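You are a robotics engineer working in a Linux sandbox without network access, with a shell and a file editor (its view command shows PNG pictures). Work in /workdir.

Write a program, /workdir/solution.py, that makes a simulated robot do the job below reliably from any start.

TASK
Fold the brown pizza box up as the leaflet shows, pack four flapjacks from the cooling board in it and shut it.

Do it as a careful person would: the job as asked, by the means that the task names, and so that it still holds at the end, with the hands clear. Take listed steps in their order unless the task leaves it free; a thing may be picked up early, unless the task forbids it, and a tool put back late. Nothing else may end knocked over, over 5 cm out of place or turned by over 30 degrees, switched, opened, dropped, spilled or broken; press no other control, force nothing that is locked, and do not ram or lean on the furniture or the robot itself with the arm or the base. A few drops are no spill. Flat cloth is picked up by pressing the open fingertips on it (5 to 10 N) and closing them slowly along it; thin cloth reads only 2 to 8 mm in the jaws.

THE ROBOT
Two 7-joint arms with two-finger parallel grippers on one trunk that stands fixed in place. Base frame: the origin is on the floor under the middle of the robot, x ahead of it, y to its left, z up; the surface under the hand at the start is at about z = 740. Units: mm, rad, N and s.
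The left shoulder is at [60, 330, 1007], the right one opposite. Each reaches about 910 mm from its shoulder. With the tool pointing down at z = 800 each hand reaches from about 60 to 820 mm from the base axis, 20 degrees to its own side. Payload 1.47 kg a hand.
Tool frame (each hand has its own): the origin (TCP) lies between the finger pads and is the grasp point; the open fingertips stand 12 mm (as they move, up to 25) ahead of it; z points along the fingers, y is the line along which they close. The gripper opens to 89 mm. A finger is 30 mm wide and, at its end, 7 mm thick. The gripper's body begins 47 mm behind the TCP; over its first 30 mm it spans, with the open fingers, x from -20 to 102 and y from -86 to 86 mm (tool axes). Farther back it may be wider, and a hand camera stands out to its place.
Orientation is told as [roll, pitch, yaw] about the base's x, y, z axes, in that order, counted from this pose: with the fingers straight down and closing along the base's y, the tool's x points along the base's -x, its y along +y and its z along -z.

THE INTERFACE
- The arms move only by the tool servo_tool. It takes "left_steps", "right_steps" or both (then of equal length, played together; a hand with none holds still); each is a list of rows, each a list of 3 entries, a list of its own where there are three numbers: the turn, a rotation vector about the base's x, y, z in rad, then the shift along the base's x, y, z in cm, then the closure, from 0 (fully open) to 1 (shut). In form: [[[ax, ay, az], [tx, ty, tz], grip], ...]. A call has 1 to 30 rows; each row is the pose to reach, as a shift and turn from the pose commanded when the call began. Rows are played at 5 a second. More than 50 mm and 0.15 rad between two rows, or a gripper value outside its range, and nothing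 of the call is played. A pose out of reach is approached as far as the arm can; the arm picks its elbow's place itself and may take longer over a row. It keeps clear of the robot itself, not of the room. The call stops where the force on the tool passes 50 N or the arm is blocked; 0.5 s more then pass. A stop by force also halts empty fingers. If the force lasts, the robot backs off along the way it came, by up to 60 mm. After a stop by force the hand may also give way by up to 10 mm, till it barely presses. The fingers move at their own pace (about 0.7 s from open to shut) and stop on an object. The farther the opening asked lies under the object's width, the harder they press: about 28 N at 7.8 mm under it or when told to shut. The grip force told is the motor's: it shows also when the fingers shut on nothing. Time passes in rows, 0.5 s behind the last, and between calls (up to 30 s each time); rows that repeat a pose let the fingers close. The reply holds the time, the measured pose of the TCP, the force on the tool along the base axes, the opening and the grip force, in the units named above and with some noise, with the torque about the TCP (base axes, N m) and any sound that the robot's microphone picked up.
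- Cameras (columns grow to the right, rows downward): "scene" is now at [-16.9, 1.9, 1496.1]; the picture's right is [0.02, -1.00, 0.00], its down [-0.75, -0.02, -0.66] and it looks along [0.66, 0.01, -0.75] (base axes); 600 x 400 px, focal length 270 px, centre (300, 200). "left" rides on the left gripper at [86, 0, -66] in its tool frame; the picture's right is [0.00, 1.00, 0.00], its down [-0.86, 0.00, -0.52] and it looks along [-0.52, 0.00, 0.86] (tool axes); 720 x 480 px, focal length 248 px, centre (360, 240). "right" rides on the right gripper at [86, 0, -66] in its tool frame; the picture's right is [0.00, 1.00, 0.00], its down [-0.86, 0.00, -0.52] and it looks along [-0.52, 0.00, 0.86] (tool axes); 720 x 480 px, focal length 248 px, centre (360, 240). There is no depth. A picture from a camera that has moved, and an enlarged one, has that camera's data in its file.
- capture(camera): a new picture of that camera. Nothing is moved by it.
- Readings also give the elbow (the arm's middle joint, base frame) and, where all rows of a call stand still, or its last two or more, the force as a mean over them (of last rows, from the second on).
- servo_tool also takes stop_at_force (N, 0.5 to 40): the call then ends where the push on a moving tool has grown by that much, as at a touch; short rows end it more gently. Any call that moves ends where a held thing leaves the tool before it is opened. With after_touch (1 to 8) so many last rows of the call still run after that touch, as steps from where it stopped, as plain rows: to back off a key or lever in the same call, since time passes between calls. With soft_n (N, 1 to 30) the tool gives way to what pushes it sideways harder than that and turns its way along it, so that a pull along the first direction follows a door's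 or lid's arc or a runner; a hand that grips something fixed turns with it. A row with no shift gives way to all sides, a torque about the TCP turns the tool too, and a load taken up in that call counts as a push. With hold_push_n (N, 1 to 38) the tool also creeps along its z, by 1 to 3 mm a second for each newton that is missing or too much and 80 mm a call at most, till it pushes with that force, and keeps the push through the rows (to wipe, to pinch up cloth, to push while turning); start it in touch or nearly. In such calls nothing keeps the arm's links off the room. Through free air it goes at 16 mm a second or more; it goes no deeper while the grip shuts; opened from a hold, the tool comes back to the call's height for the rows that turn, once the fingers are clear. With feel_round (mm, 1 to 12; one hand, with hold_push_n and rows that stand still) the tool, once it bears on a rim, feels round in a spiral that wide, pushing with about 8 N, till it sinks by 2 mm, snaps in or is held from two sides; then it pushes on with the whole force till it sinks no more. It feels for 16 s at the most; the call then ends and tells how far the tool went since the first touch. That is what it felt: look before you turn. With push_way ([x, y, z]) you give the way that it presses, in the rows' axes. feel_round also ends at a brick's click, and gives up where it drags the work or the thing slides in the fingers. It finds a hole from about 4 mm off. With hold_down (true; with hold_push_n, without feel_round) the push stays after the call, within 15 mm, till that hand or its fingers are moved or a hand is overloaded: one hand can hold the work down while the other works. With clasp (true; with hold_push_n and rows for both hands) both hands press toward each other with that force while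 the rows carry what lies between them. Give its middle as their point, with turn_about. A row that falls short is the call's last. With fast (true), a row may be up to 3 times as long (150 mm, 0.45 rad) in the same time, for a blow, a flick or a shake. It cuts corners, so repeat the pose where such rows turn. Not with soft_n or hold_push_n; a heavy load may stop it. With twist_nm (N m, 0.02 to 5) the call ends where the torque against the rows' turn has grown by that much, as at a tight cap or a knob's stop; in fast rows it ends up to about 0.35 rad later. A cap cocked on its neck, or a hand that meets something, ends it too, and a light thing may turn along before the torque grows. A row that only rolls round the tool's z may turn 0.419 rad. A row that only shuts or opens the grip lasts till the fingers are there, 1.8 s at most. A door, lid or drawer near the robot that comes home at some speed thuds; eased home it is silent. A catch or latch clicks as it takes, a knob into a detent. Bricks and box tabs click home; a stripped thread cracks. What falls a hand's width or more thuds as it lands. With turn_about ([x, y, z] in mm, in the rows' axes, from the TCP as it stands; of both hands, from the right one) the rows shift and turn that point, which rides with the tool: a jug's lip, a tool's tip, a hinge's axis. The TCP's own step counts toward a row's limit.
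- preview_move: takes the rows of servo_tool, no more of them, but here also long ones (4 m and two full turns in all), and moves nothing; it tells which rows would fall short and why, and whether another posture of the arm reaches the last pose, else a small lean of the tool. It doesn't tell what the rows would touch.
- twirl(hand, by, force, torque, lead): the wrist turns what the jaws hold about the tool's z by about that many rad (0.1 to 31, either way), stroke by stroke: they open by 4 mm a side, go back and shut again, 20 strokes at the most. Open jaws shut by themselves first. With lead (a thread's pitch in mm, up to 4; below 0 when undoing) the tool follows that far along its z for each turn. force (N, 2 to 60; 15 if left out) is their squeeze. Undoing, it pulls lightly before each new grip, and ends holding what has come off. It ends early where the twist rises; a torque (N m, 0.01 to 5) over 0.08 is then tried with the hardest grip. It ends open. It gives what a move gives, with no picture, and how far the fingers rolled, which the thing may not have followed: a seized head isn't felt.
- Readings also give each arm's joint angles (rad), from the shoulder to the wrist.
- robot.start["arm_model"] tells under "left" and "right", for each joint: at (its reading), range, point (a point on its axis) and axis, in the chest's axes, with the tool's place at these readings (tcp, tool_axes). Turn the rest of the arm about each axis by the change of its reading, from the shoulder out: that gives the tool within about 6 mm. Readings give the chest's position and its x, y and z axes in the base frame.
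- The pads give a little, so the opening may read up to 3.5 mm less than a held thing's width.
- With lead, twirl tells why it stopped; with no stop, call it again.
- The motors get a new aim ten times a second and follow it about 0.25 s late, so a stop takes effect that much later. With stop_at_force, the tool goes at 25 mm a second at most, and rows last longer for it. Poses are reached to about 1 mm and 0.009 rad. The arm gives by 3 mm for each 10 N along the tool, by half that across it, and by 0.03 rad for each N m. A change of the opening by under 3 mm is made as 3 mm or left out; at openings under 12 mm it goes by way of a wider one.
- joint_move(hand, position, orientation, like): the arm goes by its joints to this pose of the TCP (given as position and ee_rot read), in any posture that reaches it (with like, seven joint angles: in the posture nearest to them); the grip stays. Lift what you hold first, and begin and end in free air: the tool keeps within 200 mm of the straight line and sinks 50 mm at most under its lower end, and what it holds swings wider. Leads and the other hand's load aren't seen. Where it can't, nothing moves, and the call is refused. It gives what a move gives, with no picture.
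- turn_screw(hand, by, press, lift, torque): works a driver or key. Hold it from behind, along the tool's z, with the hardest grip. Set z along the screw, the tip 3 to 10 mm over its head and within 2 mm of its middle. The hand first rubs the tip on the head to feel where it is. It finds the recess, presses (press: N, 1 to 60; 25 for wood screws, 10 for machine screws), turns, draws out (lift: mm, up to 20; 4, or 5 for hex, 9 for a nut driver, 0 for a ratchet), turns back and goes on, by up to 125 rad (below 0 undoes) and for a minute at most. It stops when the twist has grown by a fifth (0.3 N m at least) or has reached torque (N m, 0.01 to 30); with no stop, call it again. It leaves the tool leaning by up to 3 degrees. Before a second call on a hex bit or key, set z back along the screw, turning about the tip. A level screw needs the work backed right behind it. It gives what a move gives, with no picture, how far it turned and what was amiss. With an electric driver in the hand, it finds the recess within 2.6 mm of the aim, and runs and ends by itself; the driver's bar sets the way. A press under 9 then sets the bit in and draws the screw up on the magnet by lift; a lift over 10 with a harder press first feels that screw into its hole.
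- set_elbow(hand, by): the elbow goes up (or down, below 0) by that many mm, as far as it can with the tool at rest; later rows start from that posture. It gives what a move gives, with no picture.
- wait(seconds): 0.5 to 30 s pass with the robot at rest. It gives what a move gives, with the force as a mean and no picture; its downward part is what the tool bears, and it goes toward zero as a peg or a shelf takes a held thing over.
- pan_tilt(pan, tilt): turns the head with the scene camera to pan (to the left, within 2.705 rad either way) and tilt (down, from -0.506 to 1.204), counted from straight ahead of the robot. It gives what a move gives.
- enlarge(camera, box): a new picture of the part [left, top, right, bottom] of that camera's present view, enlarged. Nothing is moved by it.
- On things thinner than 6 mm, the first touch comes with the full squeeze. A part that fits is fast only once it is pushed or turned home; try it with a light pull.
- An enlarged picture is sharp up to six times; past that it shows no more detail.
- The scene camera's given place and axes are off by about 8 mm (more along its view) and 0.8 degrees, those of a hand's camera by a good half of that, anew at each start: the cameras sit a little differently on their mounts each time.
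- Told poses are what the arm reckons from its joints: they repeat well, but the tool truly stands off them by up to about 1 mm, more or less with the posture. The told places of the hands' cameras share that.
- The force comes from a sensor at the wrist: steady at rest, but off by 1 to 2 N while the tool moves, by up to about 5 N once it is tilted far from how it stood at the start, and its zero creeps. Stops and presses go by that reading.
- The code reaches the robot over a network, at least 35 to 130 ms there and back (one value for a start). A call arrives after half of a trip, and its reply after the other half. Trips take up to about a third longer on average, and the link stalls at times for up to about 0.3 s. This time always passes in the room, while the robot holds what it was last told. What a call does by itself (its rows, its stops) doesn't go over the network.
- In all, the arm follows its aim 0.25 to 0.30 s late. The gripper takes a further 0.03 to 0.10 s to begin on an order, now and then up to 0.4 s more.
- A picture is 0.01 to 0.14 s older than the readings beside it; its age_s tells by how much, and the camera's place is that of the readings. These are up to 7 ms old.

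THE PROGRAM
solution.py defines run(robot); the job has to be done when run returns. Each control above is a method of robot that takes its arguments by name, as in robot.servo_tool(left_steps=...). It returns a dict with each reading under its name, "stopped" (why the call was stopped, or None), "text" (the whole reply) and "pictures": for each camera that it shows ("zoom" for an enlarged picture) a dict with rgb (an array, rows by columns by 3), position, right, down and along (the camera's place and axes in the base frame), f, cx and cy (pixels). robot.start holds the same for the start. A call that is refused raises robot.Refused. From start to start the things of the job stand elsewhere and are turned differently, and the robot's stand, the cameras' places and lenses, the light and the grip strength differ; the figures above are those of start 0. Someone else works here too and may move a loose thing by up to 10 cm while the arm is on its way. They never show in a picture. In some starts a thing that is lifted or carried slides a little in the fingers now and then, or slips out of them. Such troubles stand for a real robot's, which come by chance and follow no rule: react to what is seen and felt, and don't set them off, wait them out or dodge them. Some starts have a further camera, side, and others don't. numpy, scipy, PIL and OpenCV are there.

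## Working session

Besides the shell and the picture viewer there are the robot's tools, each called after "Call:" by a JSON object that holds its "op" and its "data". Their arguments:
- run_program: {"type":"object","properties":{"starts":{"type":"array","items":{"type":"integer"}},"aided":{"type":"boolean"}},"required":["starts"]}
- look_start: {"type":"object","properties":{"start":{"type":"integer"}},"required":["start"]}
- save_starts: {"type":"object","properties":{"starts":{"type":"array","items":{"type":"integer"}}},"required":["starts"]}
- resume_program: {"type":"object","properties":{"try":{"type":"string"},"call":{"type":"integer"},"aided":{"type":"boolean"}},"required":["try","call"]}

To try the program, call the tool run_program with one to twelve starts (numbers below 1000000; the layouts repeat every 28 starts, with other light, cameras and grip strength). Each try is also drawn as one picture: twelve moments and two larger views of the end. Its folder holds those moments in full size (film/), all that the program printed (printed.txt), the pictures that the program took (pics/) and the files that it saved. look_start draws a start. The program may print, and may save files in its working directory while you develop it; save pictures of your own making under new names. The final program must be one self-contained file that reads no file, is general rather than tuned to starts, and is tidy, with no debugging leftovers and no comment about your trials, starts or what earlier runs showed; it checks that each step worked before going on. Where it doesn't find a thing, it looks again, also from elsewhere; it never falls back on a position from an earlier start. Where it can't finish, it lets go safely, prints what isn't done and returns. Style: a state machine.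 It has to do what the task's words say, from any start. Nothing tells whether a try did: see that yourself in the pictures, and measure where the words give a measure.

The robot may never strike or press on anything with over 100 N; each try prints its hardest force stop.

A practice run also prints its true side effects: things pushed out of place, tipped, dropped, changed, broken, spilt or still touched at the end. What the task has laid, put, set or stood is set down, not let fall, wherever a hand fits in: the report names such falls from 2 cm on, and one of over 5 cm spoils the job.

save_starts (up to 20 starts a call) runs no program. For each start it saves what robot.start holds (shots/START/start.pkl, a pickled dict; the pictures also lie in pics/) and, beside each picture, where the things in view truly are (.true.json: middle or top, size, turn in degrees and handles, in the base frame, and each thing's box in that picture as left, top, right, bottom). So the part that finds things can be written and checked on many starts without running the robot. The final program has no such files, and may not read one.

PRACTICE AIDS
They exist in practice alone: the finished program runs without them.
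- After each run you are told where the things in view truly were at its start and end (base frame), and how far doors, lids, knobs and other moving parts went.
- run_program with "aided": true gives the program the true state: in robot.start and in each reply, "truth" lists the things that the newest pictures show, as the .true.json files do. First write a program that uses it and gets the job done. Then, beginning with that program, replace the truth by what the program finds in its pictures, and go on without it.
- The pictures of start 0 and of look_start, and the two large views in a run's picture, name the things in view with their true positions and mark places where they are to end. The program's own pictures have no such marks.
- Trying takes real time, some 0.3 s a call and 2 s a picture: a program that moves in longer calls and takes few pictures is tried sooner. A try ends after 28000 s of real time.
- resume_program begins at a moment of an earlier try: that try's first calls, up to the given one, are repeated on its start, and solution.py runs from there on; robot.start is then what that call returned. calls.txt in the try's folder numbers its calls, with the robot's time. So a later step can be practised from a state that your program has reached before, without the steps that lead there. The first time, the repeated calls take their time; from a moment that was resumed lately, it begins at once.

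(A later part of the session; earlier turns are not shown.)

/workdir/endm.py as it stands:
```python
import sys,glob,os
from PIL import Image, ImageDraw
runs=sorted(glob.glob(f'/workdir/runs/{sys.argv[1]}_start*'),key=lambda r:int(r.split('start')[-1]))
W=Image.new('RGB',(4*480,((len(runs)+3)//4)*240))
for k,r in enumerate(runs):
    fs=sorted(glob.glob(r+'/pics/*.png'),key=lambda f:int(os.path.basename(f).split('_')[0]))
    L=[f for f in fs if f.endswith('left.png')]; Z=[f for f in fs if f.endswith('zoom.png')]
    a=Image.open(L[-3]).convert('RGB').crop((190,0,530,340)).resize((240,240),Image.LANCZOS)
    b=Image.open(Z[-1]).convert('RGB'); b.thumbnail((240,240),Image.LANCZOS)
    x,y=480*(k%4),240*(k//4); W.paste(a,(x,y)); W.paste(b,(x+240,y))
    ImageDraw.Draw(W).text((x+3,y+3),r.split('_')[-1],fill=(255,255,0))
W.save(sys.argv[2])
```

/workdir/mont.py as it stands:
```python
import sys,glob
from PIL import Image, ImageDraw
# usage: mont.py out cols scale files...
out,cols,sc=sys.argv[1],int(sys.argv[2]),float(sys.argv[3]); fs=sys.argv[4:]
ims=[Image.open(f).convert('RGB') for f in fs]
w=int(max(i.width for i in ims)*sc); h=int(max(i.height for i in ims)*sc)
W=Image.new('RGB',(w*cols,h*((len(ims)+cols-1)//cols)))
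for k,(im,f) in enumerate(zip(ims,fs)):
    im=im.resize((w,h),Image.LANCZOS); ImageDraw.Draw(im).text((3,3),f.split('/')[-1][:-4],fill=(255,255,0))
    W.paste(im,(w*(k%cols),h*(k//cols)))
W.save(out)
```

Call:
{"op": "run_program", "data": {"starts": [228,208,209,210,211,212,213,214,215,216,217,218]}}

```text
start 228: the program ran to its end; ended at 730 s after 435 calls; force stops 0; side effects: none; picture: runs/077_start228/film.png
truly, at the start (base frame, mm): brown pizza box middle [646.0, -124.0, 741.0], turned 140.0 degrees; flapjack middle [572.0, 156.0, 759.0], turned -98.0 degrees; brown pizza box inside top [645.0, -125.0, 743.0], turned 140.0 degrees; flapjack middle [726.0, 146.0, 759.0], turned -95.0 degrees; flapjack middle [494.0, 137.0, 759.0], turned -91.0 degrees; flapjack middle [648.0, 127.0, 759.0], turned -88.0 degrees; brown pizza box right lid wing middle [446.0, -217.0, 741.0], turned to 0.0 degrees (shut 90.0, open 0.0); brown pizza box right back ear middle [501.0, -134.0, 741.0], turned to 0.0 degrees (shut 90.0, open 0.0); cooling board middle [610.0, 141.0, 745.0], turned -94.0 degrees; brown pizza box right side middle [565.0, -57.0, 741.0], turned to -0.0 degrees (shut 90.0, open 0.0); brown pizza box lid middle [521.0, -276.0, 741.0], turned to 0.0 degrees (shut 90.0, open 0.0); brown pizza box back wall middle [582.0, -202.0, 741.0], turned to -0.0 degrees (shut 90.0, open 0.0); brown pizza box lid flap middle [464.0, -346.0, 741.0], turned to 0.0 degrees (shut 90.0, open 0.0); brown pizza box right front ear middle [630.0, 22.0, 741.0], turned to -0.0 degrees (shut 90.0, open 0.0)
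truly, at the end (base frame, mm): brown pizza box middle [524.0, -49.0, 741.0], turned 179.0 degrees; brown pizza box inside top [524.0, -50.0, 743.0], turned 179.0 degrees
truly, parts that move: brown pizza box right lid wing turns from 90 (shut) to 0 (open) degrees: 0 at the start, 0 to 161.3 on the way, 96.2 at the end; brown pizza box right back ear turns from 90 (shut) to 0 (open) degrees: 0 at the start, -29 to 159.1 on the way, 91.2 at the end; brown pizza box right side turns from 90 (shut) to 0 (open) degrees: -0 at the start, -0.1 to 147 on the way, 89.5 at the end; brown pizza box lid turns from 90 (shut) to 0 (open) degrees: 0 at the start, -3.7 to 93.2 on the way, 93.2 at the end; brown pizza box back wall turns from 90 (shut) to 0 (open) degrees: -0 at the start, -0.9 to 90.6 on the way, 87.6 at the end; brown pizza box lid flap turns from 90 (shut) to 0 (open) degrees: 0 at the start, 0 to 117.7 on the way, 86.6 at the end; brown pizza box right front ear turns from 90 (shut) to 0 (open) degrees: -0 at the start, -29.1 to 146 on the way, 89.6 at the end; brown pizza box left lid wing turns from 90 (shut) to 0 (open) degrees: 0 at the start, 0 to 164.2 on the way, 97.7 at the end
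The box is folded, packed and shut.

start 208: the program ran to its end; ended at 827 s after 496 calls; force stops 0; side effects: none; picture: runs/077_start208/film.png
truly, at the start (base frame, mm): brown pizza box middle [549.0, -170.0, 741.0], turned 101.0 degrees; flapjack middle [576.0, 151.0, 759.0], turned 177.0 degrees; brown pizza box inside top [547.0, -170.0, 743.0], turned 101.0 degrees; flapjack middle [560.0, 383.0, 759.0], turned -179.0 degrees; flapjack middle [581.0, 305.0, 759.0], turned 174.0 degrees; flapjack middle [554.0, 229.0, 759.0], turned -176.0 degrees; brown pizza box right lid wing middle [335.0, -115.0, 741.0], turned to 0.0 degrees (shut 90.0, open 0.0); brown pizza box right back ear middle [430.0, -86.0, 741.0], turned to 0.0 degrees (shut 90.0, open 0.0); brown pizza box lid middle [357.0, -208.0, 741.0], turned to -0.0 degrees (shut 90.0, open 0.0); brown pizza box back wall middle [450.0, -190.0, 741.0], turned to -0.0 degrees (shut 90.0, open 0.0); brown pizza box lid flap middle [267.0, -226.0, 741.0], turned to -0.0 degrees (shut 90.0, open 0.0); brown pizza box right side middle [528.0, -66.0, 741.0], turned to -0.0 degrees (shut 90.0, open 0.0); brown pizza box left lid wing middle [372.0, -302.0, 741.0], turned to 0.0 degrees (shut 90.0, open 0.0); brown pizza box left back ear middle [471.0, -293.0, 741.0], turned to 0.0 degrees (shut 90.0, open 0.0); cooling board middle [568.0, 268.0, 745.0], turned 178.0 degrees; brown pizza box left side middle [570.0, -273.0, 741.0], turned to -0.0 degrees (shut 90.0, open 0.0)
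truly, at the end (base frame, mm): brown pizza box middle [502.0, -52.0, 741.0], turned 180.0 degrees; brown pizza box inside top [502.0, -53.0, 743.0], turned 180.0 degrees; cooling board middle [568.0, 268.0, 745.0], turned 178.0 degrees
truly, parts that move: brown pizza box right lid wing turns from 90 (shut) to 0 (open) degrees: 0 at the start, 0 to 161.4 on the way, 96.3 at the end; brown pizza box right back ear turns from 90 (shut) to 0 (open) degrees: 0 at the start, -27.9 to 158.5 on the way, 90.4 at the end; brown pizza box lid turns from 90 (shut) to 0 (open) degrees: -0 at the start, -3.7 to 93.5 on the way, 93.5 at the end; brown pizza box back wall turns from 90 (shut) to 0 (open) degrees: -0 at the start, -0.8 to 90.6 on the way, 87.6 at the end; brown pizza box lid flap turns from 90 (shut) to 0 (open) degrees: -0 at the start, -0 to 116.4 on the way, 86.2 at the end; brown pizza box right side turns from 90 (shut) to 0 (open) degrees: -0 at the start, -0 to 146.7 on the way, 89.5 at the end; brown pizza box left lid wing turns from 90 (shut) to 0 (open) degrees: 0 at the start, -0.1 to 164.3 on the way, 97.9 at the end; brown pizza box left back ear turns from 90 (shut) to 0 (open) degrees: 0 at the start, -24 to 161.6 on the way, 91.2 at the end
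While packing the four flapjacks: the flapjack has slipped out.
The box is folded, packed and shut.

start 209: the program ran to its end; ended at 759 s after 438 calls; force stops 0; side effects: none; picture: runs/077_start209/film.png
truly, at the start (base frame, mm): brown pizza box middle [634.0, -69.0, 741.0], turned 115.0 degrees; flapjack middle [577.0, 316.0, 759.0], turned -15.0 degrees; brown pizza box inside top [633.0, -70.0, 743.0], turned 115.0 degrees; flapjack middle [527.0, 252.0, 759.0], turned -25.0 degrees; flapjack middle [581.0, 396.0, 759.0], turned -22.0 degrees; flapjack middle [522.0, 172.0, 759.0], turned -18.0 degrees; brown pizza box right lid wing middle [413.0, -68.0, 741.0], turned to 0.0 degrees (shut 90.0, open 0.0); brown pizza box lid middle [457.0, -153.0, 741.0], turned to -0.0 degrees (shut 90.0, open 0.0); brown pizza box right back ear middle [499.0, -16.0, 741.0], turned to 0.0 degrees (shut 90.0, open 0.0); brown pizza box lid flap middle [375.0, -192.0, 741.0], turned to -0.0 degrees (shut 90.0, open 0.0); brown pizza box back wall middle [543.0, -112.0, 741.0], turned to -0.0 degrees (shut 90.0, open 0.0); cooling board middle [552.0, 284.0, 745.0], turned -21.0 degrees; brown pizza box left lid wing middle [495.0, -240.0, 741.0], turned to 0.0 degrees (shut 90.0, open 0.0); brown pizza box right side middle [589.0, 27.0, 741.0], turned to 0.0 degrees (shut 90.0, open 0.0); brown pizza box left back ear middle [589.0, -207.0, 741.0], turned to 0.0 degrees (shut 90.0, open 0.0)
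truly, at the end (base frame, mm): brown pizza box middle [508.0, -51.0, 741.0], turned 179.0 degrees; brown pizza box inside top [508.0, -53.0, 743.0], turned 179.0 degrees; cooling board middle [552.0, 284.0, 745.0], turned -21.0 degrees
truly, parts that move: brown pizza box right lid wing turns from 90 (shut) to 0 (open) degrees: 0 at the start, 0 to 165.7 on the way, 98.9 at the end; brown pizza box lid turns from 90 (shut) to 0 (open) degrees: -0 at the start, -3.7 to 92.6 on the way, 92.6 at the end; brown pizza box right back ear turns from 90 (shut) to 0 (open) degrees: 0 at the start, -41.2 to 160.7 on the way, 90.6 at the end; brown pizza box lid flap turns from 90 (shut) to 0 (open) degrees: -0 at the start, -0 to 115.8 on the way, 87.1 at the end; brown pizza box back wall turns from 90 (shut) to 0 (open) degrees: -0 at the start, -1.4 to 90.6 on the way, 87.5 at the end; brown pizza box left lid wing turns from 90 (shut) to 0 (open) degrees: 0 at the start, -0.1 to 161.6 on the way, 96.3 at the end; brown pizza box right side turns from 90 (shut) to 0 (open) degrees: 0 at the start, 0 to 149.8 on the way, 89.6 at the end; brown pizza box left back ear turns from 90 (shut) to 0 (open) degrees: 0 at the start, -27.9 to 159.4 on the way, 90.8 at the end
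The box is folded, packed and shut.

start 210: the program ran to its end; ended at 792 s after 445 calls; force stops 0; side effects: none; picture: runs/077_start210/film.png
truly, at the start (base frame, mm): brown pizza box middle [593.0, -144.0, 741.0], turned -169.0 degrees; flapjack middle [492.0, 199.0, 759.0], turned -35.0 degrees; brown pizza box inside top [593.0, -146.0, 743.0], turned -169.0 degrees; flapjack middle [553.0, 253.0, 759.0], turned -25.0 degrees; flapjack middle [572.0, 331.0, 759.0], turned -33.0 degrees; flapjack middle [473.0, 121.0, 759.0], turned -29.0 degrees; cooling board middle [522.0, 226.0, 745.0], turned -31.0 degrees; brown pizza box right front ear middle [470.0, -64.0, 741.0], turned to -0.0 degrees (shut 90.0, open 0.0); brown pizza box inner wall middle [563.0, 8.0, 741.0], turned to 0.0 degrees (shut 90.0, open 0.0); brown pizza box right side middle [489.0, -165.0, 741.0], turned to -0.0 degrees (shut 90.0, open 0.0); brown pizza box wall top middle [568.0, -19.0, 741.0], turned to -0.0 degrees (shut 90.0, open 0.0); brown pizza box front wall middle [573.0, -45.0, 741.0], turned to -0.0 degrees (shut 90.0, open 0.0); brown pizza box right back ear middle [509.0, -263.0, 741.0], turned to 0.0 degrees (shut 90.0, open 0.0); brown pizza box left front ear middle [677.0, -23.0, 741.0], turned to -0.0 degrees (shut 90.0, open 0.0); brown pizza box back wall middle [613.0, -243.0, 741.0], turned to -0.0 degrees (shut 90.0, open 0.0)
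truly, at the end (base frame, mm): brown pizza box middle [502.0, -54.0, 741.0], turned 179.0 degrees; brown pizza box inside top [502.0, -55.0, 743.0], turned 179.0 degrees; cooling board middle [522.0, 225.0, 745.0], turned -31.0 degrees
truly, parts that move: brown pizza box right front ear turns from 90 (shut) to 0 (open) degrees: -0 at the start, -27.8 to 143.6 on the way, 89.6 at the end; brown pizza box inner wall turns from 90 (shut) to 0 (open) degrees: 0 at the start, 0 to 109.9 on the way, 95.3 at the end; brown pizza box right side turns from 90 (shut) to 0 (open) degrees: -0 at the start, -0 to 146.1 on the way, 89.5 at the end; brown pizza box wall top turns from 90 (shut) to 0 (open) degrees: -0 at the start, -0 to 91.8 on the way, 83.8 at the end; brown pizza box front wall turns from 90 (shut) to 0 (open) degrees: -0 at the start, -0 to 92.2 on the way, 89.4 at the end; brown pizza box right back ear turns from 90 (shut) to 0 (open) degrees: 0 at the start, -27.8 to 160.7 on the way, 91.1 at the end; brown pizza box left front ear turns from 90 (shut) to 0 (open) degrees: -0 at the start, -27.9 to 145.4 on the way, 89.6 at the end; brown pizza box back wall turns from 90 (shut) to 0 (open) degrees: -0 at the start, -1 to 90.6 on the way, 87.6 at the end
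While packing the four flapjacks: the flapjack has slipped out.
The box is folded, packed and shut.

start 211: the program ran to its end; ended at 938 s after 557 calls; force stops 0; side effects: none; picture: runs/077_start211/film.png
truly, at the start (base frame, mm): brown pizza box middle [583.0, -182.0, 741.0], turned 177.0 degrees; flapjack middle [599.0, 164.0, 759.0], turned 126.0 degrees; brown pizza box inside top [583.0, -184.0, 743.0], turned 177.0 degrees; flapjack middle [733.0, 242.0, 759.0], turned 123.0 degrees; flapjack middle [545.0, 105.0, 759.0], turned 119.0 degrees; flapjack middle [678.0, 182.0, 759.0], turned 116.0 degrees; brown pizza box right side middle [477.0, -177.0, 741.0], turned to -0.0 degrees (shut 90.0, open 0.0); brown pizza box right back ear middle [473.0, -277.0, 741.0], turned to 0.0 degrees (shut 90.0, open 0.0); brown pizza box right front ear middle [483.0, -75.0, 741.0], turned to -0.0 degrees (shut 90.0, open 0.0); brown pizza box back wall middle [578.0, -283.0, 741.0], turned to -0.0 degrees (shut 90.0, open 0.0); brown pizza box right lid wing middle [478.0, -377.0, 741.0], turned to 0.0 degrees (shut 90.0, open 0.0); brown pizza box front wall middle [588.0, -82.0, 741.0], turned to -0.0 degrees (shut 90.0, open 0.0); cooling board middle [639.0, 174.0, 745.0], turned 120.0 degrees; brown pizza box wall top middle [589.0, -54.0, 741.0], turned to -0.0 degrees (shut 90.0, open 0.0); brown pizza box inner wall middle [591.0, -28.0, 741.0], turned to 0.0 degrees (shut 90.0, open 0.0); brown pizza box lid middle [573.0, -379.0, 741.0], turned to 0.0 degrees (shut 90.0, open 0.0)
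truly, at the end (base frame, mm): 
truly, parts that move: brown pizza box right side turns from 90 (shut) to 0 (open) degrees: -0 at the start, -0 to 146.5 on the way, 89 at the end; brown pizza box right back ear turns from 90 (shut) to 0 (open) degrees: 0 at the start, -27.9 to 162.1 on the way, 94 at the end; brown pizza box right front ear turns from 90 (shut) to 0 (open) degrees: -0 at the start, -27.9 to 143.5 on the way, 89.6 at the end; brown pizza box back wall turns from 90 (shut) to 0 (open) degrees: -0 at the start, -0.8 to 40.2 on the way, 39 at the end; brown pizza box right lid wing turns from 90 (shut) to 0 (open) degrees: 0 at the start, 0 to 161.9 on the way, 96.6 at the end; brown pizza box front wall turns from 90 (shut) to 0 (open) degrees: -0 at the start, -0 to 92 on the way, 89.4 at the end; brown pizza box wall top turns from 90 (shut) to 0 (open) degrees: -0 at the start, -0.1 to 88.9 on the way, 82.7 at the end; brown pizza box inner wall turns from 90 (shut) to 0 (open) degrees: 0 at the start, 0 to 109.3 on the way, 96.3 at the end
While packing the four flapjacks: the flapjack does not go into the tray.
While packing the four flapjacks: the fingers do not get hold of a flapjack.
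The box is folded, packed and shut.

start 212: the program ran to its end; ended at 760 s after 428 calls; force stops 0; side effects: none; picture: runs/077_start212/film.png
truly, at the start (base frame, mm): brown pizza box middle [630.0, -126.0, 741.0], turned 159.0 degrees; flapjack middle [720.0, 334.0, 759.0], turned -173.0 degrees; brown pizza box inside top [629.0, -128.0, 743.0], turned 159.0 degrees; flapjack middle [731.0, 180.0, 759.0], turned -170.0 degrees; flapjack middle [749.0, 259.0, 759.0], turned -180.0 degrees; flapjack middle [761.0, 105.0, 759.0], turned -177.0 degrees; brown pizza box right back ear middle [496.0, -182.0, 741.0], turned to 0.0 degrees (shut 90.0, open 0.0); brown pizza box right side middle [531.0, -88.0, 741.0], turned to 0.0 degrees (shut 90.0, open 0.0); brown pizza box right lid wing middle [469.0, -278.0, 741.0], turned to 0.0 degrees (shut 90.0, open 0.0); brown pizza box back wall middle [594.0, -220.0, 741.0], turned to -0.0 degrees (shut 90.0, open 0.0); brown pizza box lid middle [559.0, -310.0, 741.0], turned to -0.0 degrees (shut 90.0, open 0.0); brown pizza box right front ear middle [568.0, 7.0, 741.0], turned to -0.0 degrees (shut 90.0, open 0.0); brown pizza box lid flap middle [527.0, -394.0, 741.0], turned to 0.0 degrees (shut 90.0, open 0.0); brown pizza box front wall middle [666.0, -32.0, 741.0], turned to -0.0 degrees (shut 90.0, open 0.0); brown pizza box left back ear middle [692.0, -258.0, 741.0], turned to 0.0 degrees (shut 90.0, open 0.0); brown pizza box wall top middle [676.0, -7.0, 741.0], turned to -0.0 degrees (shut 90.0, open 0.0)
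truly, at the end (base frame, mm): brown pizza box middle [558.0, -54.0, 741.0], turned 180.0 degrees; brown pizza box inside top [558.0, -55.0, 743.0], turned 180.0 degrees
truly, parts that move: brown pizza box right back ear turns from 90 (shut) to 0 (open) degrees: 0 at the start, -43.4 to 160 on the way, 91.2 at the end; brown pizza box right side turns from 90 (shut) to 0 (open) degrees: 0 at the start, 0 to 150.4 on the way, 89.8 at the end; brown pizza box right lid wing turns from 90 (shut) to 0 (open) degrees: 0 at the start, 0 to 165.5 on the way, 98.8 at the end; brown pizza box back wall turns from 90 (shut) to 0 (open) degrees: -0 at the start, -1.3 to 90.6 on the way, 87.7 at the end; brown pizza box lid turns from 90 (shut) to 0 (open) degrees: -0 at the start, -3.7 to 94.6 on the way, 94.6 at the end; brown pizza box right front ear turns from 90 (shut) to 0 (open) degrees: -0 at the start, -43.5 to 145 on the way, 89.6 at the end; brown pizza box lid flap turns from 90 (shut) to 0 (open) degrees: 0 at the start, 0 to 116 on the way, 85.2 at the end; brown pizza box front wall turns from 90 (shut) to 0 (open) degrees: -0 at the start, -0 to 91.3 on the way, 89.4 at the end
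The box is folded, packed and shut.

start 213: the program ran to its end; ended at 866 s after 549 calls; force stops 0; side effects: none; picture: runs/077_start213/film.png
truly, at the start (base frame, mm): brown pizza box middle [653.0, -150.0, 741.0], turned 6.0 degrees; flapjack middle [612.0, 266.0, 759.0], turned -100.0 degrees; brown pizza box inside top [653.0, -149.0, 743.0], turned 6.0 degrees; flapjack middle [762.0, 233.0, 759.0], turned -96.0 degrees; flapjack middle [692.0, 273.0, 759.0], turned -106.0 degrees; flapjack middle [843.0, 240.0, 759.0], turned -104.0 degrees; brown pizza box left back ear middle [538.0, -61.0, 741.0], turned to 0.0 degrees (shut 90.0, open 0.0); brown pizza box left side middle [548.0, -161.0, 741.0], turned to -0.0 degrees (shut 90.0, open 0.0); brown pizza box left lid wing middle [538.0, 38.0, 741.0], turned to 0.0 degrees (shut 90.0, open 0.0); brown pizza box back wall middle [643.0, -50.0, 741.0], turned to -0.0 degrees (shut 90.0, open 0.0); brown pizza box left front ear middle [559.0, -263.0, 741.0], turned to -0.0 degrees (shut 90.0, open 0.0); brown pizza box lid middle [633.0, 45.0, 741.0], turned to 0.0 degrees (shut 90.0, open 0.0); brown pizza box lid flap middle [624.0, 135.0, 741.0], turned to 0.0 degrees (shut 90.0, open 0.0); cooling board middle [727.0, 253.0, 745.0], turned -102.0 degrees; brown pizza box front wall middle [663.0, -251.0, 741.0], turned to -0.0 degrees (shut 90.0, open 0.0); brown pizza box wall top middle [666.0, -278.0, 741.0], turned to -0.0 degrees (shut 90.0, open 0.0)
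truly, at the end (base frame, mm): brown pizza box middle [562.0, -51.0, 741.0], turned -179.0 degrees; flapjack middle [598.0, -83.0, 752.0], turned 1.0 degrees; brown pizza box inside top [562.0, -53.0, 743.0], turned -179.0 degrees; flapjack middle [532.0, -85.0, 752.0], turned -89.0 degrees; flapjack middle [591.0, -25.0, 752.0], turned -89.0 degrees; flapjack middle [531.0, -25.0, 752.0], turned -90.0 degrees
truly, parts that move: brown pizza box left back ear turns from 90 (shut) to 0 (open) degrees: 0 at the start, -27.9 to 158.6 on the way, 89.7 at the end; brown pizza box left side turns from 90 (shut) to 0 (open) degrees: -0 at the start, -0 to 146.7 on the way, 89.5 at the end; brown pizza box left lid wing turns from 90 (shut) to 0 (open) degrees: 0 at the start, -0.3 to 162.5 on the way, 96.8 at the end; brown pizza box back wall turns from 90 (shut) to 0 (open) degrees: -0 at the start, -1.1 to 90.6 on the way, 87.6 at the end; brown pizza box left front ear turns from 90 (shut) to 0 (open) degrees: -0 at the start, -27.9 to 143.7 on the way, 89.6 at the end; brown pizza box lid turns from 90 (shut) to 0 (open) degrees: 0 at the start, -3.1 to 93.9 on the way, 93.9 at the end; brown pizza box lid flap turns from 90 (shut) to 0 (open) degrees: 0 at the start, 0 to 117.5 on the way, 85.9 at the end; brown pizza box front wall turns from 90 (shut) to 0 (open) degrees: -0 at the start, -0 to 91.8 on the way, 89.4 at the end
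The box is folded, packed and shut.

start 214: the program ran to its end; ended at 717 s after 410 calls; force stops 0; side effects: none; picture: runs/077_start214/film.png
truly, at the start (base frame, mm): brown pizza box middle [620.0, 19.0, 741.0], turned 176.0 degrees; flapjack middle [803.0, 283.0, 759.0], turned -121.0 degrees; brown pizza box inside top [620.0, 17.0, 743.0], turned 176.0 degrees; flapjack middle [724.0, 301.0, 759.0], turned -114.0 degrees; flapjack middle [590.0, 377.0, 759.0], turned -117.0 degrees; flapjack middle [669.0, 360.0, 759.0], turned -124.0 degrees; brown pizza box right back ear middle [508.0, -74.0, 741.0], turned to 0.0 degrees (shut 90.0, open 0.0); brown pizza box right side middle [514.0, 26.0, 741.0], turned to -0.0 degrees (shut 90.0, open 0.0); brown pizza box right lid wing middle [511.0, -174.0, 741.0], turned to 0.0 degrees (shut 90.0, open 0.0); brown pizza box back wall middle [613.0, -82.0, 741.0], turned to -0.0 degrees (shut 90.0, open 0.0); brown pizza box right front ear middle [521.0, 128.0, 741.0], turned to -0.0 degrees (shut 90.0, open 0.0); brown pizza box lid middle [607.0, -177.0, 741.0], turned to 0.0 degrees (shut 90.0, open 0.0); brown pizza box front wall middle [627.0, 119.0, 741.0], turned to -0.0 degrees (shut 90.0, open 0.0); brown pizza box wall top middle [628.0, 147.0, 741.0], turned to -0.0 degrees (shut 90.0, open 0.0); brown pizza box left back ear middle [718.0, -88.0, 741.0], turned to 0.0 degrees (shut 90.0, open 0.0); brown pizza box left side middle [725.0, 12.0, 741.0], turned to -0.0 degrees (shut 90.0, open 0.0)
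truly, at the end (base frame, mm): brown pizza box middle [565.0, -64.0, 741.0], turned -179.0 degrees; brown pizza box inside top [565.0, -66.0, 743.0], turned -179.0 degrees
truly, parts that move: brown pizza box right back ear turns from 90 (shut) to 0 (open) degrees: 0 at the start, -27.9 to 159.8 on the way, 91.5 at the end; brown pizza box right side turns from 90 (shut) to 0 (open) degrees: -0 at the start, -0 to 146.5 on the way, 89.5 at the end; brown pizza box right lid wing turns from 90 (shut) to 0 (open) degrees: 0 at the start, 0 to 162.3 on the way, 96.7 at the end; brown pizza box back wall turns from 90 (shut) to 0 (open) degrees: -0 at the start, -1.2 to 90.6 on the way, 87.6 at the end; brown pizza box right front ear turns from 90 (shut) to 0 (open) degrees: -0 at the start, -27.9 to 144.8 on the way, 89.6 at the end; brown pizza box lid turns from 90 (shut) to 0 (open) degrees: 0 at the start, -3.7 to 93.1 on the way, 93.1 at the end; brown pizza box front wall turns from 90 (shut) to 0 (open) degrees: -0 at the start, -0 to 92.1 on the way, 89.4 at the end; brown pizza box wall top turns from 90 (shut) to 0 (open) degrees: -0 at the start, -0.1 to 88.3 on the way, 84.7 at the end
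The box is folded, packed and shut.

start 215: the program ran to its end; ended at 740 s after 420 calls; force stops 0; side effects: none; picture: runs/077_start215/film.png
truly, at the start (base frame, mm): brown pizza box middle [648.0, -78.0, 741.0], turned -168.0 degrees; flapjack middle [723.0, 179.0, 759.0], turned -88.0 degrees; brown pizza box inside top [648.0, -80.0, 743.0], turned -168.0 degrees; flapjack middle [648.0, 208.0, 759.0], turned -98.0 degrees; flapjack middle [801.0, 197.0, 759.0], turned -96.0 degrees; flapjack middle [569.0, 190.0, 759.0], turned -92.0 degrees; brown pizza box right back ear middle [565.0, -198.0, 741.0], turned to 0.0 degrees (shut 90.0, open 0.0); brown pizza box right lid wing middle [596.0, -293.0, 741.0], turned to 0.0 degrees (shut 90.0, open 0.0); brown pizza box back wall middle [669.0, -177.0, 741.0], turned to -0.0 degrees (shut 90.0, open 0.0); brown pizza box lid middle [688.0, -270.0, 741.0], turned to 0.0 degrees (shut 90.0, open 0.0); brown pizza box right side middle [544.0, -100.0, 741.0], turned to -0.0 degrees (shut 90.0, open 0.0); brown pizza box lid flap middle [707.0, -359.0, 741.0], turned to 0.0 degrees (shut 90.0, open 0.0); brown pizza box left lid wing middle [782.0, -254.0, 741.0], turned to 0.0 degrees (shut 90.0, open 0.0); brown pizza box left back ear middle [772.0, -154.0, 741.0], turned to 0.0 degrees (shut 90.0, open 0.0); brown pizza box left side middle [751.0, -56.0, 741.0], turned to -0.0 degrees (shut 90.0, open 0.0); brown pizza box right front ear middle [523.0, 0.0, 741.0], turned to -0.0 degrees (shut 90.0, open 0.0)
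truly, at the end (base frame, mm): brown pizza box middle [509.0, -69.0, 741.0], turned -179.0 degrees; flapjack middle [547.0, -103.0, 752.0], turned 1.0 degrees; brown pizza box inside top [509.0, -71.0, 743.0], turned -179.0 degrees; flapjack middle [481.0, -103.0, 752.0], turned -89.0 degrees; flapjack middle [540.0, -42.0, 752.0], turned -89.0 degrees; flapjack middle [480.0, -43.0, 752.0], turned -90.0 degrees
truly, parts that move: brown pizza box right back ear turns from 90 (shut) to 0 (open) degrees: 0 at the start, -31 to 160.1 on the way, 91 at the end; brown pizza box right lid wing turns from 90 (shut) to 0 (open) degrees: 0 at the start, 0 to 165.3 on the way, 98.4 at the end; brown pizza box back wall turns from 90 (shut) to 0 (open) degrees: -0 at the start, -1.3 to 90.6 on the way, 87.6 at the end; brown pizza box lid turns from 90 (shut) to 0 (open) degrees: 0 at the start, -3.8 to 93.7 on the way, 93.7 at the end; brown pizza box right side turns from 90 (shut) to 0 (open) degrees: -0 at the start, -0 to 147.4 on the way, 89.5 at the end; brown pizza box lid flap turns from 90 (shut) to 0 (open) degrees: 0 at the start, 0 to 117.2 on the way, 86 at the end; brown pizza box left lid wing turns from 90 (shut) to 0 (open) degrees: 0 at the start, 0 to 162.9 on the way, 97.1 at the end; brown pizza box left back ear turns from 90 (shut) to 0 (open) degrees: 0 at the start, -27.9 to 160.8 on the way, 91.2 at the end
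The box is folded, packed and shut.

start 216: the program ran to its end; ended at 756 s after 441 calls; force stops 0; side effects: none; picture: runs/077_start216/film.png
truly, at the start (base frame, mm): brown pizza box middle [647.0, -210.0, 741.0], turned 131.0 degrees; flapjack middle [686.0, 288.0, 759.0], turned 148.0 degrees; brown pizza box inside top [646.0, -211.0, 743.0], turned 131.0 degrees; flapjack middle [574.0, 85.0, 759.0], turned 144.0 degrees; flapjack middle [662.0, 211.0, 759.0], turned 141.0 degrees; flapjack middle [598.0, 162.0, 759.0], turned 151.0 degrees; cooling board middle [630.0, 187.0, 745.0], turned 145.0 degrees; brown pizza box right lid wing middle [435.0, -270.0, 741.0], turned to 0.0 degrees (shut 90.0, open 0.0); brown pizza box right back ear middle [502.0, -197.0, 741.0], turned to 0.0 degrees (shut 90.0, open 0.0); brown pizza box lid middle [500.0, -339.0, 741.0], turned to 0.0 degrees (shut 90.0, open 0.0); brown pizza box back wall middle [572.0, -276.0, 741.0], turned to -0.0 degrees (shut 90.0, open 0.0); brown pizza box right side middle [577.0, -130.0, 741.0], turned to 0.0 degrees (shut 90.0, open 0.0); brown pizza box lid flap middle [432.0, -400.0, 741.0], turned to 0.0 degrees (shut 90.0, open 0.0); brown pizza box right front ear middle [654.0, -63.0, 741.0], turned to -0.0 degrees (shut 90.0, open 0.0); brown pizza box left lid wing middle [561.0, -413.0, 741.0], turned to 0.0 degrees (shut 90.0, open 0.0); brown pizza box left back ear middle [642.0, -355.0, 741.0], turned to 0.0 degrees (shut 90.0, open 0.0)
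truly, at the end (base frame, mm): brown pizza box middle [506.0, -68.0, 741.0], turned 180.0 degrees; brown pizza box inside top [506.0, -69.0, 743.0], turned 180.0 degrees; brown pizza box right back ear middle [450.0, -140.0, 766.0], turned to 90.9 degrees (shut 90.0, open 0.0)
truly, parts that move: brown pizza box right lid wing turns from 90 (shut) to 0 (open) degrees: 0 at the start, 0 to 166.1 on the way, 97.7 at the end; brown pizza box right back ear turns from 90 (shut) to 0 (open) degrees: 0 at the start, -31.6 to 162.5 on the way, 90.9 at the end; brown pizza box lid turns from 90 (shut) to 0 (open) degrees: 0 at the start, -3.8 to 93.2 on the way, 93.2 at the end; brown pizza box back wall turns from 90 (shut) to 0 (open) degrees: -0 at the start, -1.1 to 90.6 on the way, 87.6 at the end; brown pizza box right side turns from 90 (shut) to 0 (open) degrees: 0 at the start, -0.1 to 147.6 on the way, 89.5 at the end; brown pizza box lid flap turns from 90 (shut) to 0 (open) degrees: 0 at the start, 0 to 118.5 on the way, 86.5 at the end; brown pizza box right front ear turns from 90 (shut) to 0 (open) degrees: -0 at the start, -31.6 to 143.7 on the way, 89.6 at the end; brown pizza box left lid wing turns from 90 (shut) to 0 (open) degrees: 0 at the start, 0 to 163.3 on the way, 97.4 at the end
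The box is folded, packed and shut.

start 217: the program ran to its end; ended at 777 s after 427 calls; force stops 0; side effects: none; picture: runs/077_start217/film.png
truly, at the start (base frame, mm): brown pizza box middle [637.0, -43.0, 741.0], turned 139.0 degrees; flapjack middle [691.0, 245.0, 759.0], turned -105.0 degrees; brown pizza box inside top [636.0, -44.0, 743.0], turned 139.0 degrees; flapjack middle [628.0, 295.0, 759.0], turned -115.0 degrees; flapjack middle [547.0, 301.0, 759.0], turned -108.0 degrees; flapjack middle [772.0, 240.0, 759.0], turned -113.0 degrees; brown pizza box right back ear middle [492.0, -49.0, 741.0], turned to 0.0 degrees (shut 90.0, open 0.0); brown pizza box right lid wing middle [435.0, -131.0, 741.0], turned to 0.0 degrees (shut 90.0, open 0.0); brown pizza box back wall middle [571.0, -119.0, 741.0], turned to -0.0 degrees (shut 90.0, open 0.0); brown pizza box lid middle [509.0, -191.0, 741.0], turned to 0.0 degrees (shut 90.0, open 0.0); brown pizza box right side middle [558.0, 27.0, 741.0], turned to 0.0 degrees (shut 90.0, open 0.0); brown pizza box lid flap middle [449.0, -260.0, 741.0], turned to 0.0 degrees (shut 90.0, open 0.0); cooling board middle [659.0, 271.0, 745.0], turned -111.0 degrees; brown pizza box left lid wing middle [579.0, -256.0, 741.0], turned to 0.0 degrees (shut 90.0, open 0.0); brown pizza box left back ear middle [651.0, -188.0, 741.0], turned to 0.0 degrees (shut 90.0, open 0.0); brown pizza box right front ear middle [625.0, 104.0, 741.0], turned to -0.0 degrees (shut 90.0, open 0.0)
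truly, at the end (base frame, mm): brown pizza box middle [510.0, -73.0, 741.0], turned 179.0 degrees; brown pizza box inside top [510.0, -75.0, 743.0], turned 179.0 degrees; brown pizza box right back ear middle [454.0, -145.0, 766.0], turned to 91.1 degrees (shut 90.0, open 0.0); brown pizza box back wall middle [508.0, -151.0, 766.0], turned to 87.7 degrees (shut 90.0, open 0.0)
truly, parts that move: brown pizza box right back ear turns from 90 (shut) to 0 (open) degrees: 0 at the start, -45.7 to 160.9 on the way, 91.1 at the end; brown pizza box right lid wing turns from 90 (shut) to 0 (open) degrees: 0 at the start, 0 to 167 on the way, 99.7 at the end; brown pizza box back wall turns from 90 (shut) to 0 (open) degrees: -0 at the start, -1.5 to 90.6 on the way, 87.7 at the end; brown pizza box lid turns from 90 (shut) to 0 (open) degrees: 0 at the start, -3.6 to 93.9 on the way, 93.9 at the end; brown pizza box right side turns from 90 (shut) to 0 (open) degrees: 0 at the start, 0 to 151 on the way, 89.6 at the end; brown pizza box lid flap turns from 90 (shut) to 0 (open) degrees: 0 at the start, 0 to 116 on the way, 85.8 at the end; brown pizza box left lid wing turns from 90 (shut) to 0 (open) degrees: 0 at the start, 0 to 162 on the way, 96.5 at the end; brown pizza box left back ear turns from 90 (shut) to 0 (open) degrees: 0 at the start, -29.5 to 160.8 on the way, 91.4 at the end
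While finding the flat box: it found no way there; nothing moved.
While drawing the left hand back: the left hand does not get there.
The box is folded, packed and shut.

start 218: the program ran to its end; ended at 734 s after 416 calls; force stops 0; side effects: none; picture: runs/077_start218/film.png
truly, at the start (base frame, mm): brown pizza box middle [529.0, -339.0, 741.0], turned 158.0 degrees; flapjack middle [640.0, 88.0, 759.0], turned -109.0 degrees; brown pizza box inside top [529.0, -341.0, 743.0], turned 158.0 degrees; flapjack middle [580.0, 142.0, 759.0], turned -119.0 degrees; flapjack middle [500.0, 153.0, 759.0], turned -112.0 degrees; flapjack middle [720.0, 78.0, 759.0], turned -116.0 degrees; cooling board middle [609.0, 116.0, 745.0], turned -115.0 degrees; brown pizza box right front ear middle [469.0, -205.0, 741.0], turned to -0.0 degrees (shut 90.0, open 0.0); brown pizza box right side middle [431.0, -301.0, 741.0], turned to -0.0 degrees (shut 90.0, open 0.0); brown pizza box front wall middle [566.0, -246.0, 741.0], turned to -0.0 degrees (shut 90.0, open 0.0); brown pizza box wall top middle [576.0, -220.0, 741.0], turned to -0.0 degrees (shut 90.0, open 0.0); brown pizza box inner wall middle [586.0, -195.0, 741.0], turned to 0.0 degrees (shut 90.0, open 0.0); brown pizza box right back ear middle [394.0, -394.0, 741.0], turned to 0.0 degrees (shut 90.0, open 0.0); brown pizza box back wall middle [492.0, -433.0, 741.0], turned to -0.0 degrees (shut 90.0, open 0.0); brown pizza box left front ear middle [665.0, -283.0, 741.0], turned to -0.0 degrees (shut 90.0, open 0.0); brown pizza box left side middle [628.0, -378.0, 741.0], turned to -0.0 degrees (shut 90.0, open 0.0)
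truly, at the end (base frame, mm): brown pizza box middle [523.0, -57.0, 741.0], turned 179.0 degrees; brown pizza box inside top [523.0, -58.0, 743.0], turned 179.0 degrees
truly, parts that move: brown pizza box right front ear turns from 90 (shut) to 0 (open) degrees: -0 at the start, -40 to 144.9 on the way, 89.6 at the end; brown pizza box right side turns from 90 (shut) to 0 (open) degrees: -0 at the start, -0 to 149.5 on the way, 89.7 at the end; brown pizza box front wall turns from 90 (shut) to 0 (open) degrees: -0 at the start, -0 to 91.8 on the way, 89.4 at the end; brown pizza box wall top turns from 90 (shut) to 0 (open) degrees: -0 at the start, -0 to 90.1 on the way, 85.2 at the end; brown pizza box inner wall turns from 90 (shut) to 0 (open) degrees: 0 at the start, 0 to 109.7 on the way, 93.9 at the end; brown pizza box right back ear turns from 90 (shut) to 0 (open) degrees: 0 at the start, -39.9 to 159.8 on the way, 91.6 at the end; brown pizza box back wall turns from 90 (shut) to 0 (open) degrees: -0 at the start, -0.2 to 90.6 on the way, 87.7 at the end; brown pizza box left front ear turns from 90 (shut) to 0 (open) degrees: -0 at the start, -27.9 to 144.3 on the way, 89.6 at the end
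The box is folded, packed and shut.
```

View /workdir/runs/077_start211/film.png

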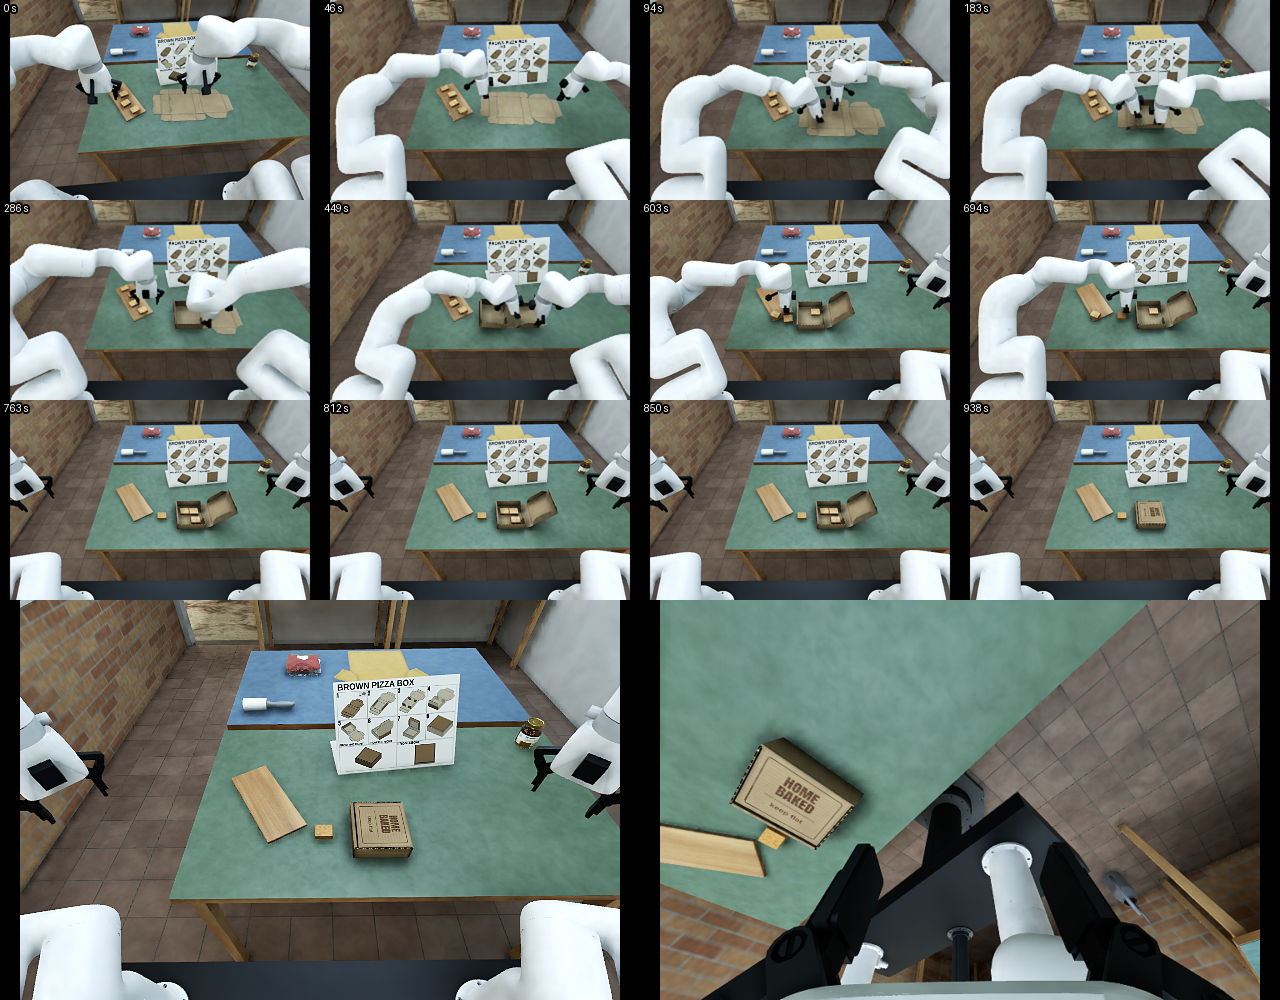

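```bash
cd /workdir; cp solution.py final_077.py; ls runs/077_start211/pics | grep png | sed 's/.png//' | tr '\n' ' '; python3 endm.py 077 /tmp/end077.png
```

```text
000_left 000_right 000_scene 006_scene 007_zoom 009_right 011_right 014_right 016_right 020_left 022_left 025_left 027_left 032_left 033_right 040_left 041_right 043_left 044_right 047_left 048_right 050_left 051_right 058_left 059_right 061_left 062_right 065_left 066_right 069_left 070_right 075_right 097_right 102_left 103_right 108_right 129_right 131_right 143_right 148_left 149_right 153_left 166_left 168_left 176_left 197_right 198_right 201_left 202_right 212_right 217_left 218_right 223_right 232_right 241_left 242_right 246_right 265_right 269_left 270_right 274_right 293_right 297_left 298_right 302_right 319_right 326_left 327_right 331_right 340_right 346_left 349_scene 350_zoom 353_left 355_left 362_scene 363_zoom 371_left 374_left 376_left 384_scene 385_zoom 400_scene 401_zoom 403_right 406_left 410_left 411_right 421_right 425_left 428_scene 429_zoom 432_left 435_left 437_left 444_scene 445_zoom 453_left 456_left 459_left 461_left 468_scene 469_zoom 477_left 480_scene 481_zoom 484_left 487_scene 488_zoom 491_left 494_scene 495_zoom 498_left 501_scene 502_zoom 505_left 508_scene 509_zoom 512_left 515_scene 516_zoom 519_left 522_scene 523_zoom 526_left 529_scene 530_zoom 533_left 536_scene 537_zoom 540_left 543_scene 544_zoom 547_left 550_scene 551_zoom 554_left 557_scene 558_zoom 561_left 567_scene 568_zoom 570_right 573_left 578_left 580_left 597_scene 598_zoom 600_right 603_left 
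```

```bash
cd /workdir/runs/077_start211/pics && python3 /workdir/mont.py /tmp/m3.png 4 0.65 346_left.png 371_left.png 376_left.png 385_zoom.png 401_zoom.png 410_left.png 425_left.png 429_zoom.png 453_left.png 477_left.png 481_zoom.png 484_left.png 568_zoom.png 578_left.png 580_left.png 598_zoom.png; sed -n '335,385p' ../calls.txt | tr '\n' ';'
```

```text
335 597.4 s servo_tool;336 599.0 s servo_tool;337 600.2 s servo_tool;338 602.5 s servo_tool;339 602.6 s capture;340 602.7 s enlarge;341 603.7 s servo_tool;342 604.9 s servo_tool;343 606.1 s servo_tool;344 607.0 s servo_tool;345 608.2 s servo_tool;346 609.2 s servo_tool;347 610.3 s servo_tool;348 611.5 s servo_tool;349 613.0 s servo_tool;350 614.2 s servo_tool;351 615.2 s servo_tool;352 616.0 s joint_move;353 619.5 s servo_tool;354 620.4 s joint_move;355 620.4 s capture;356 621.5 s enlarge;357 623.6 s servo_tool;358 623.7 s capture;359 626.6 s servo_tool;360 630.2 s servo_tool;361 630.3 s capture;362 634.8 s servo_tool;363 640.2 s servo_tool;364 644.7 s servo_tool;365 644.7 s capture;366 644.8 s capture;367 646.6 s servo_tool;368 648.6 s servo_tool;369 651.5 s servo_tool;370 652.3 s joint_move;371 654.9 s servo_tool;372 656.6 s servo_tool;373 658.4 s servo_tool;374 660.6 s servo_tool;375 660.7 s capture;376 663.2 s servo_tool;377 664.0 s joint_move;378 667.4 s servo_tool;379 667.5 s capture;380 671.6 s servo_tool;381 672.6 s joint_move;382 672.7 s capture;383 672.8 s enlarge;384 676.6 s servo_tool;385 677.4 s servo_tool;
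```

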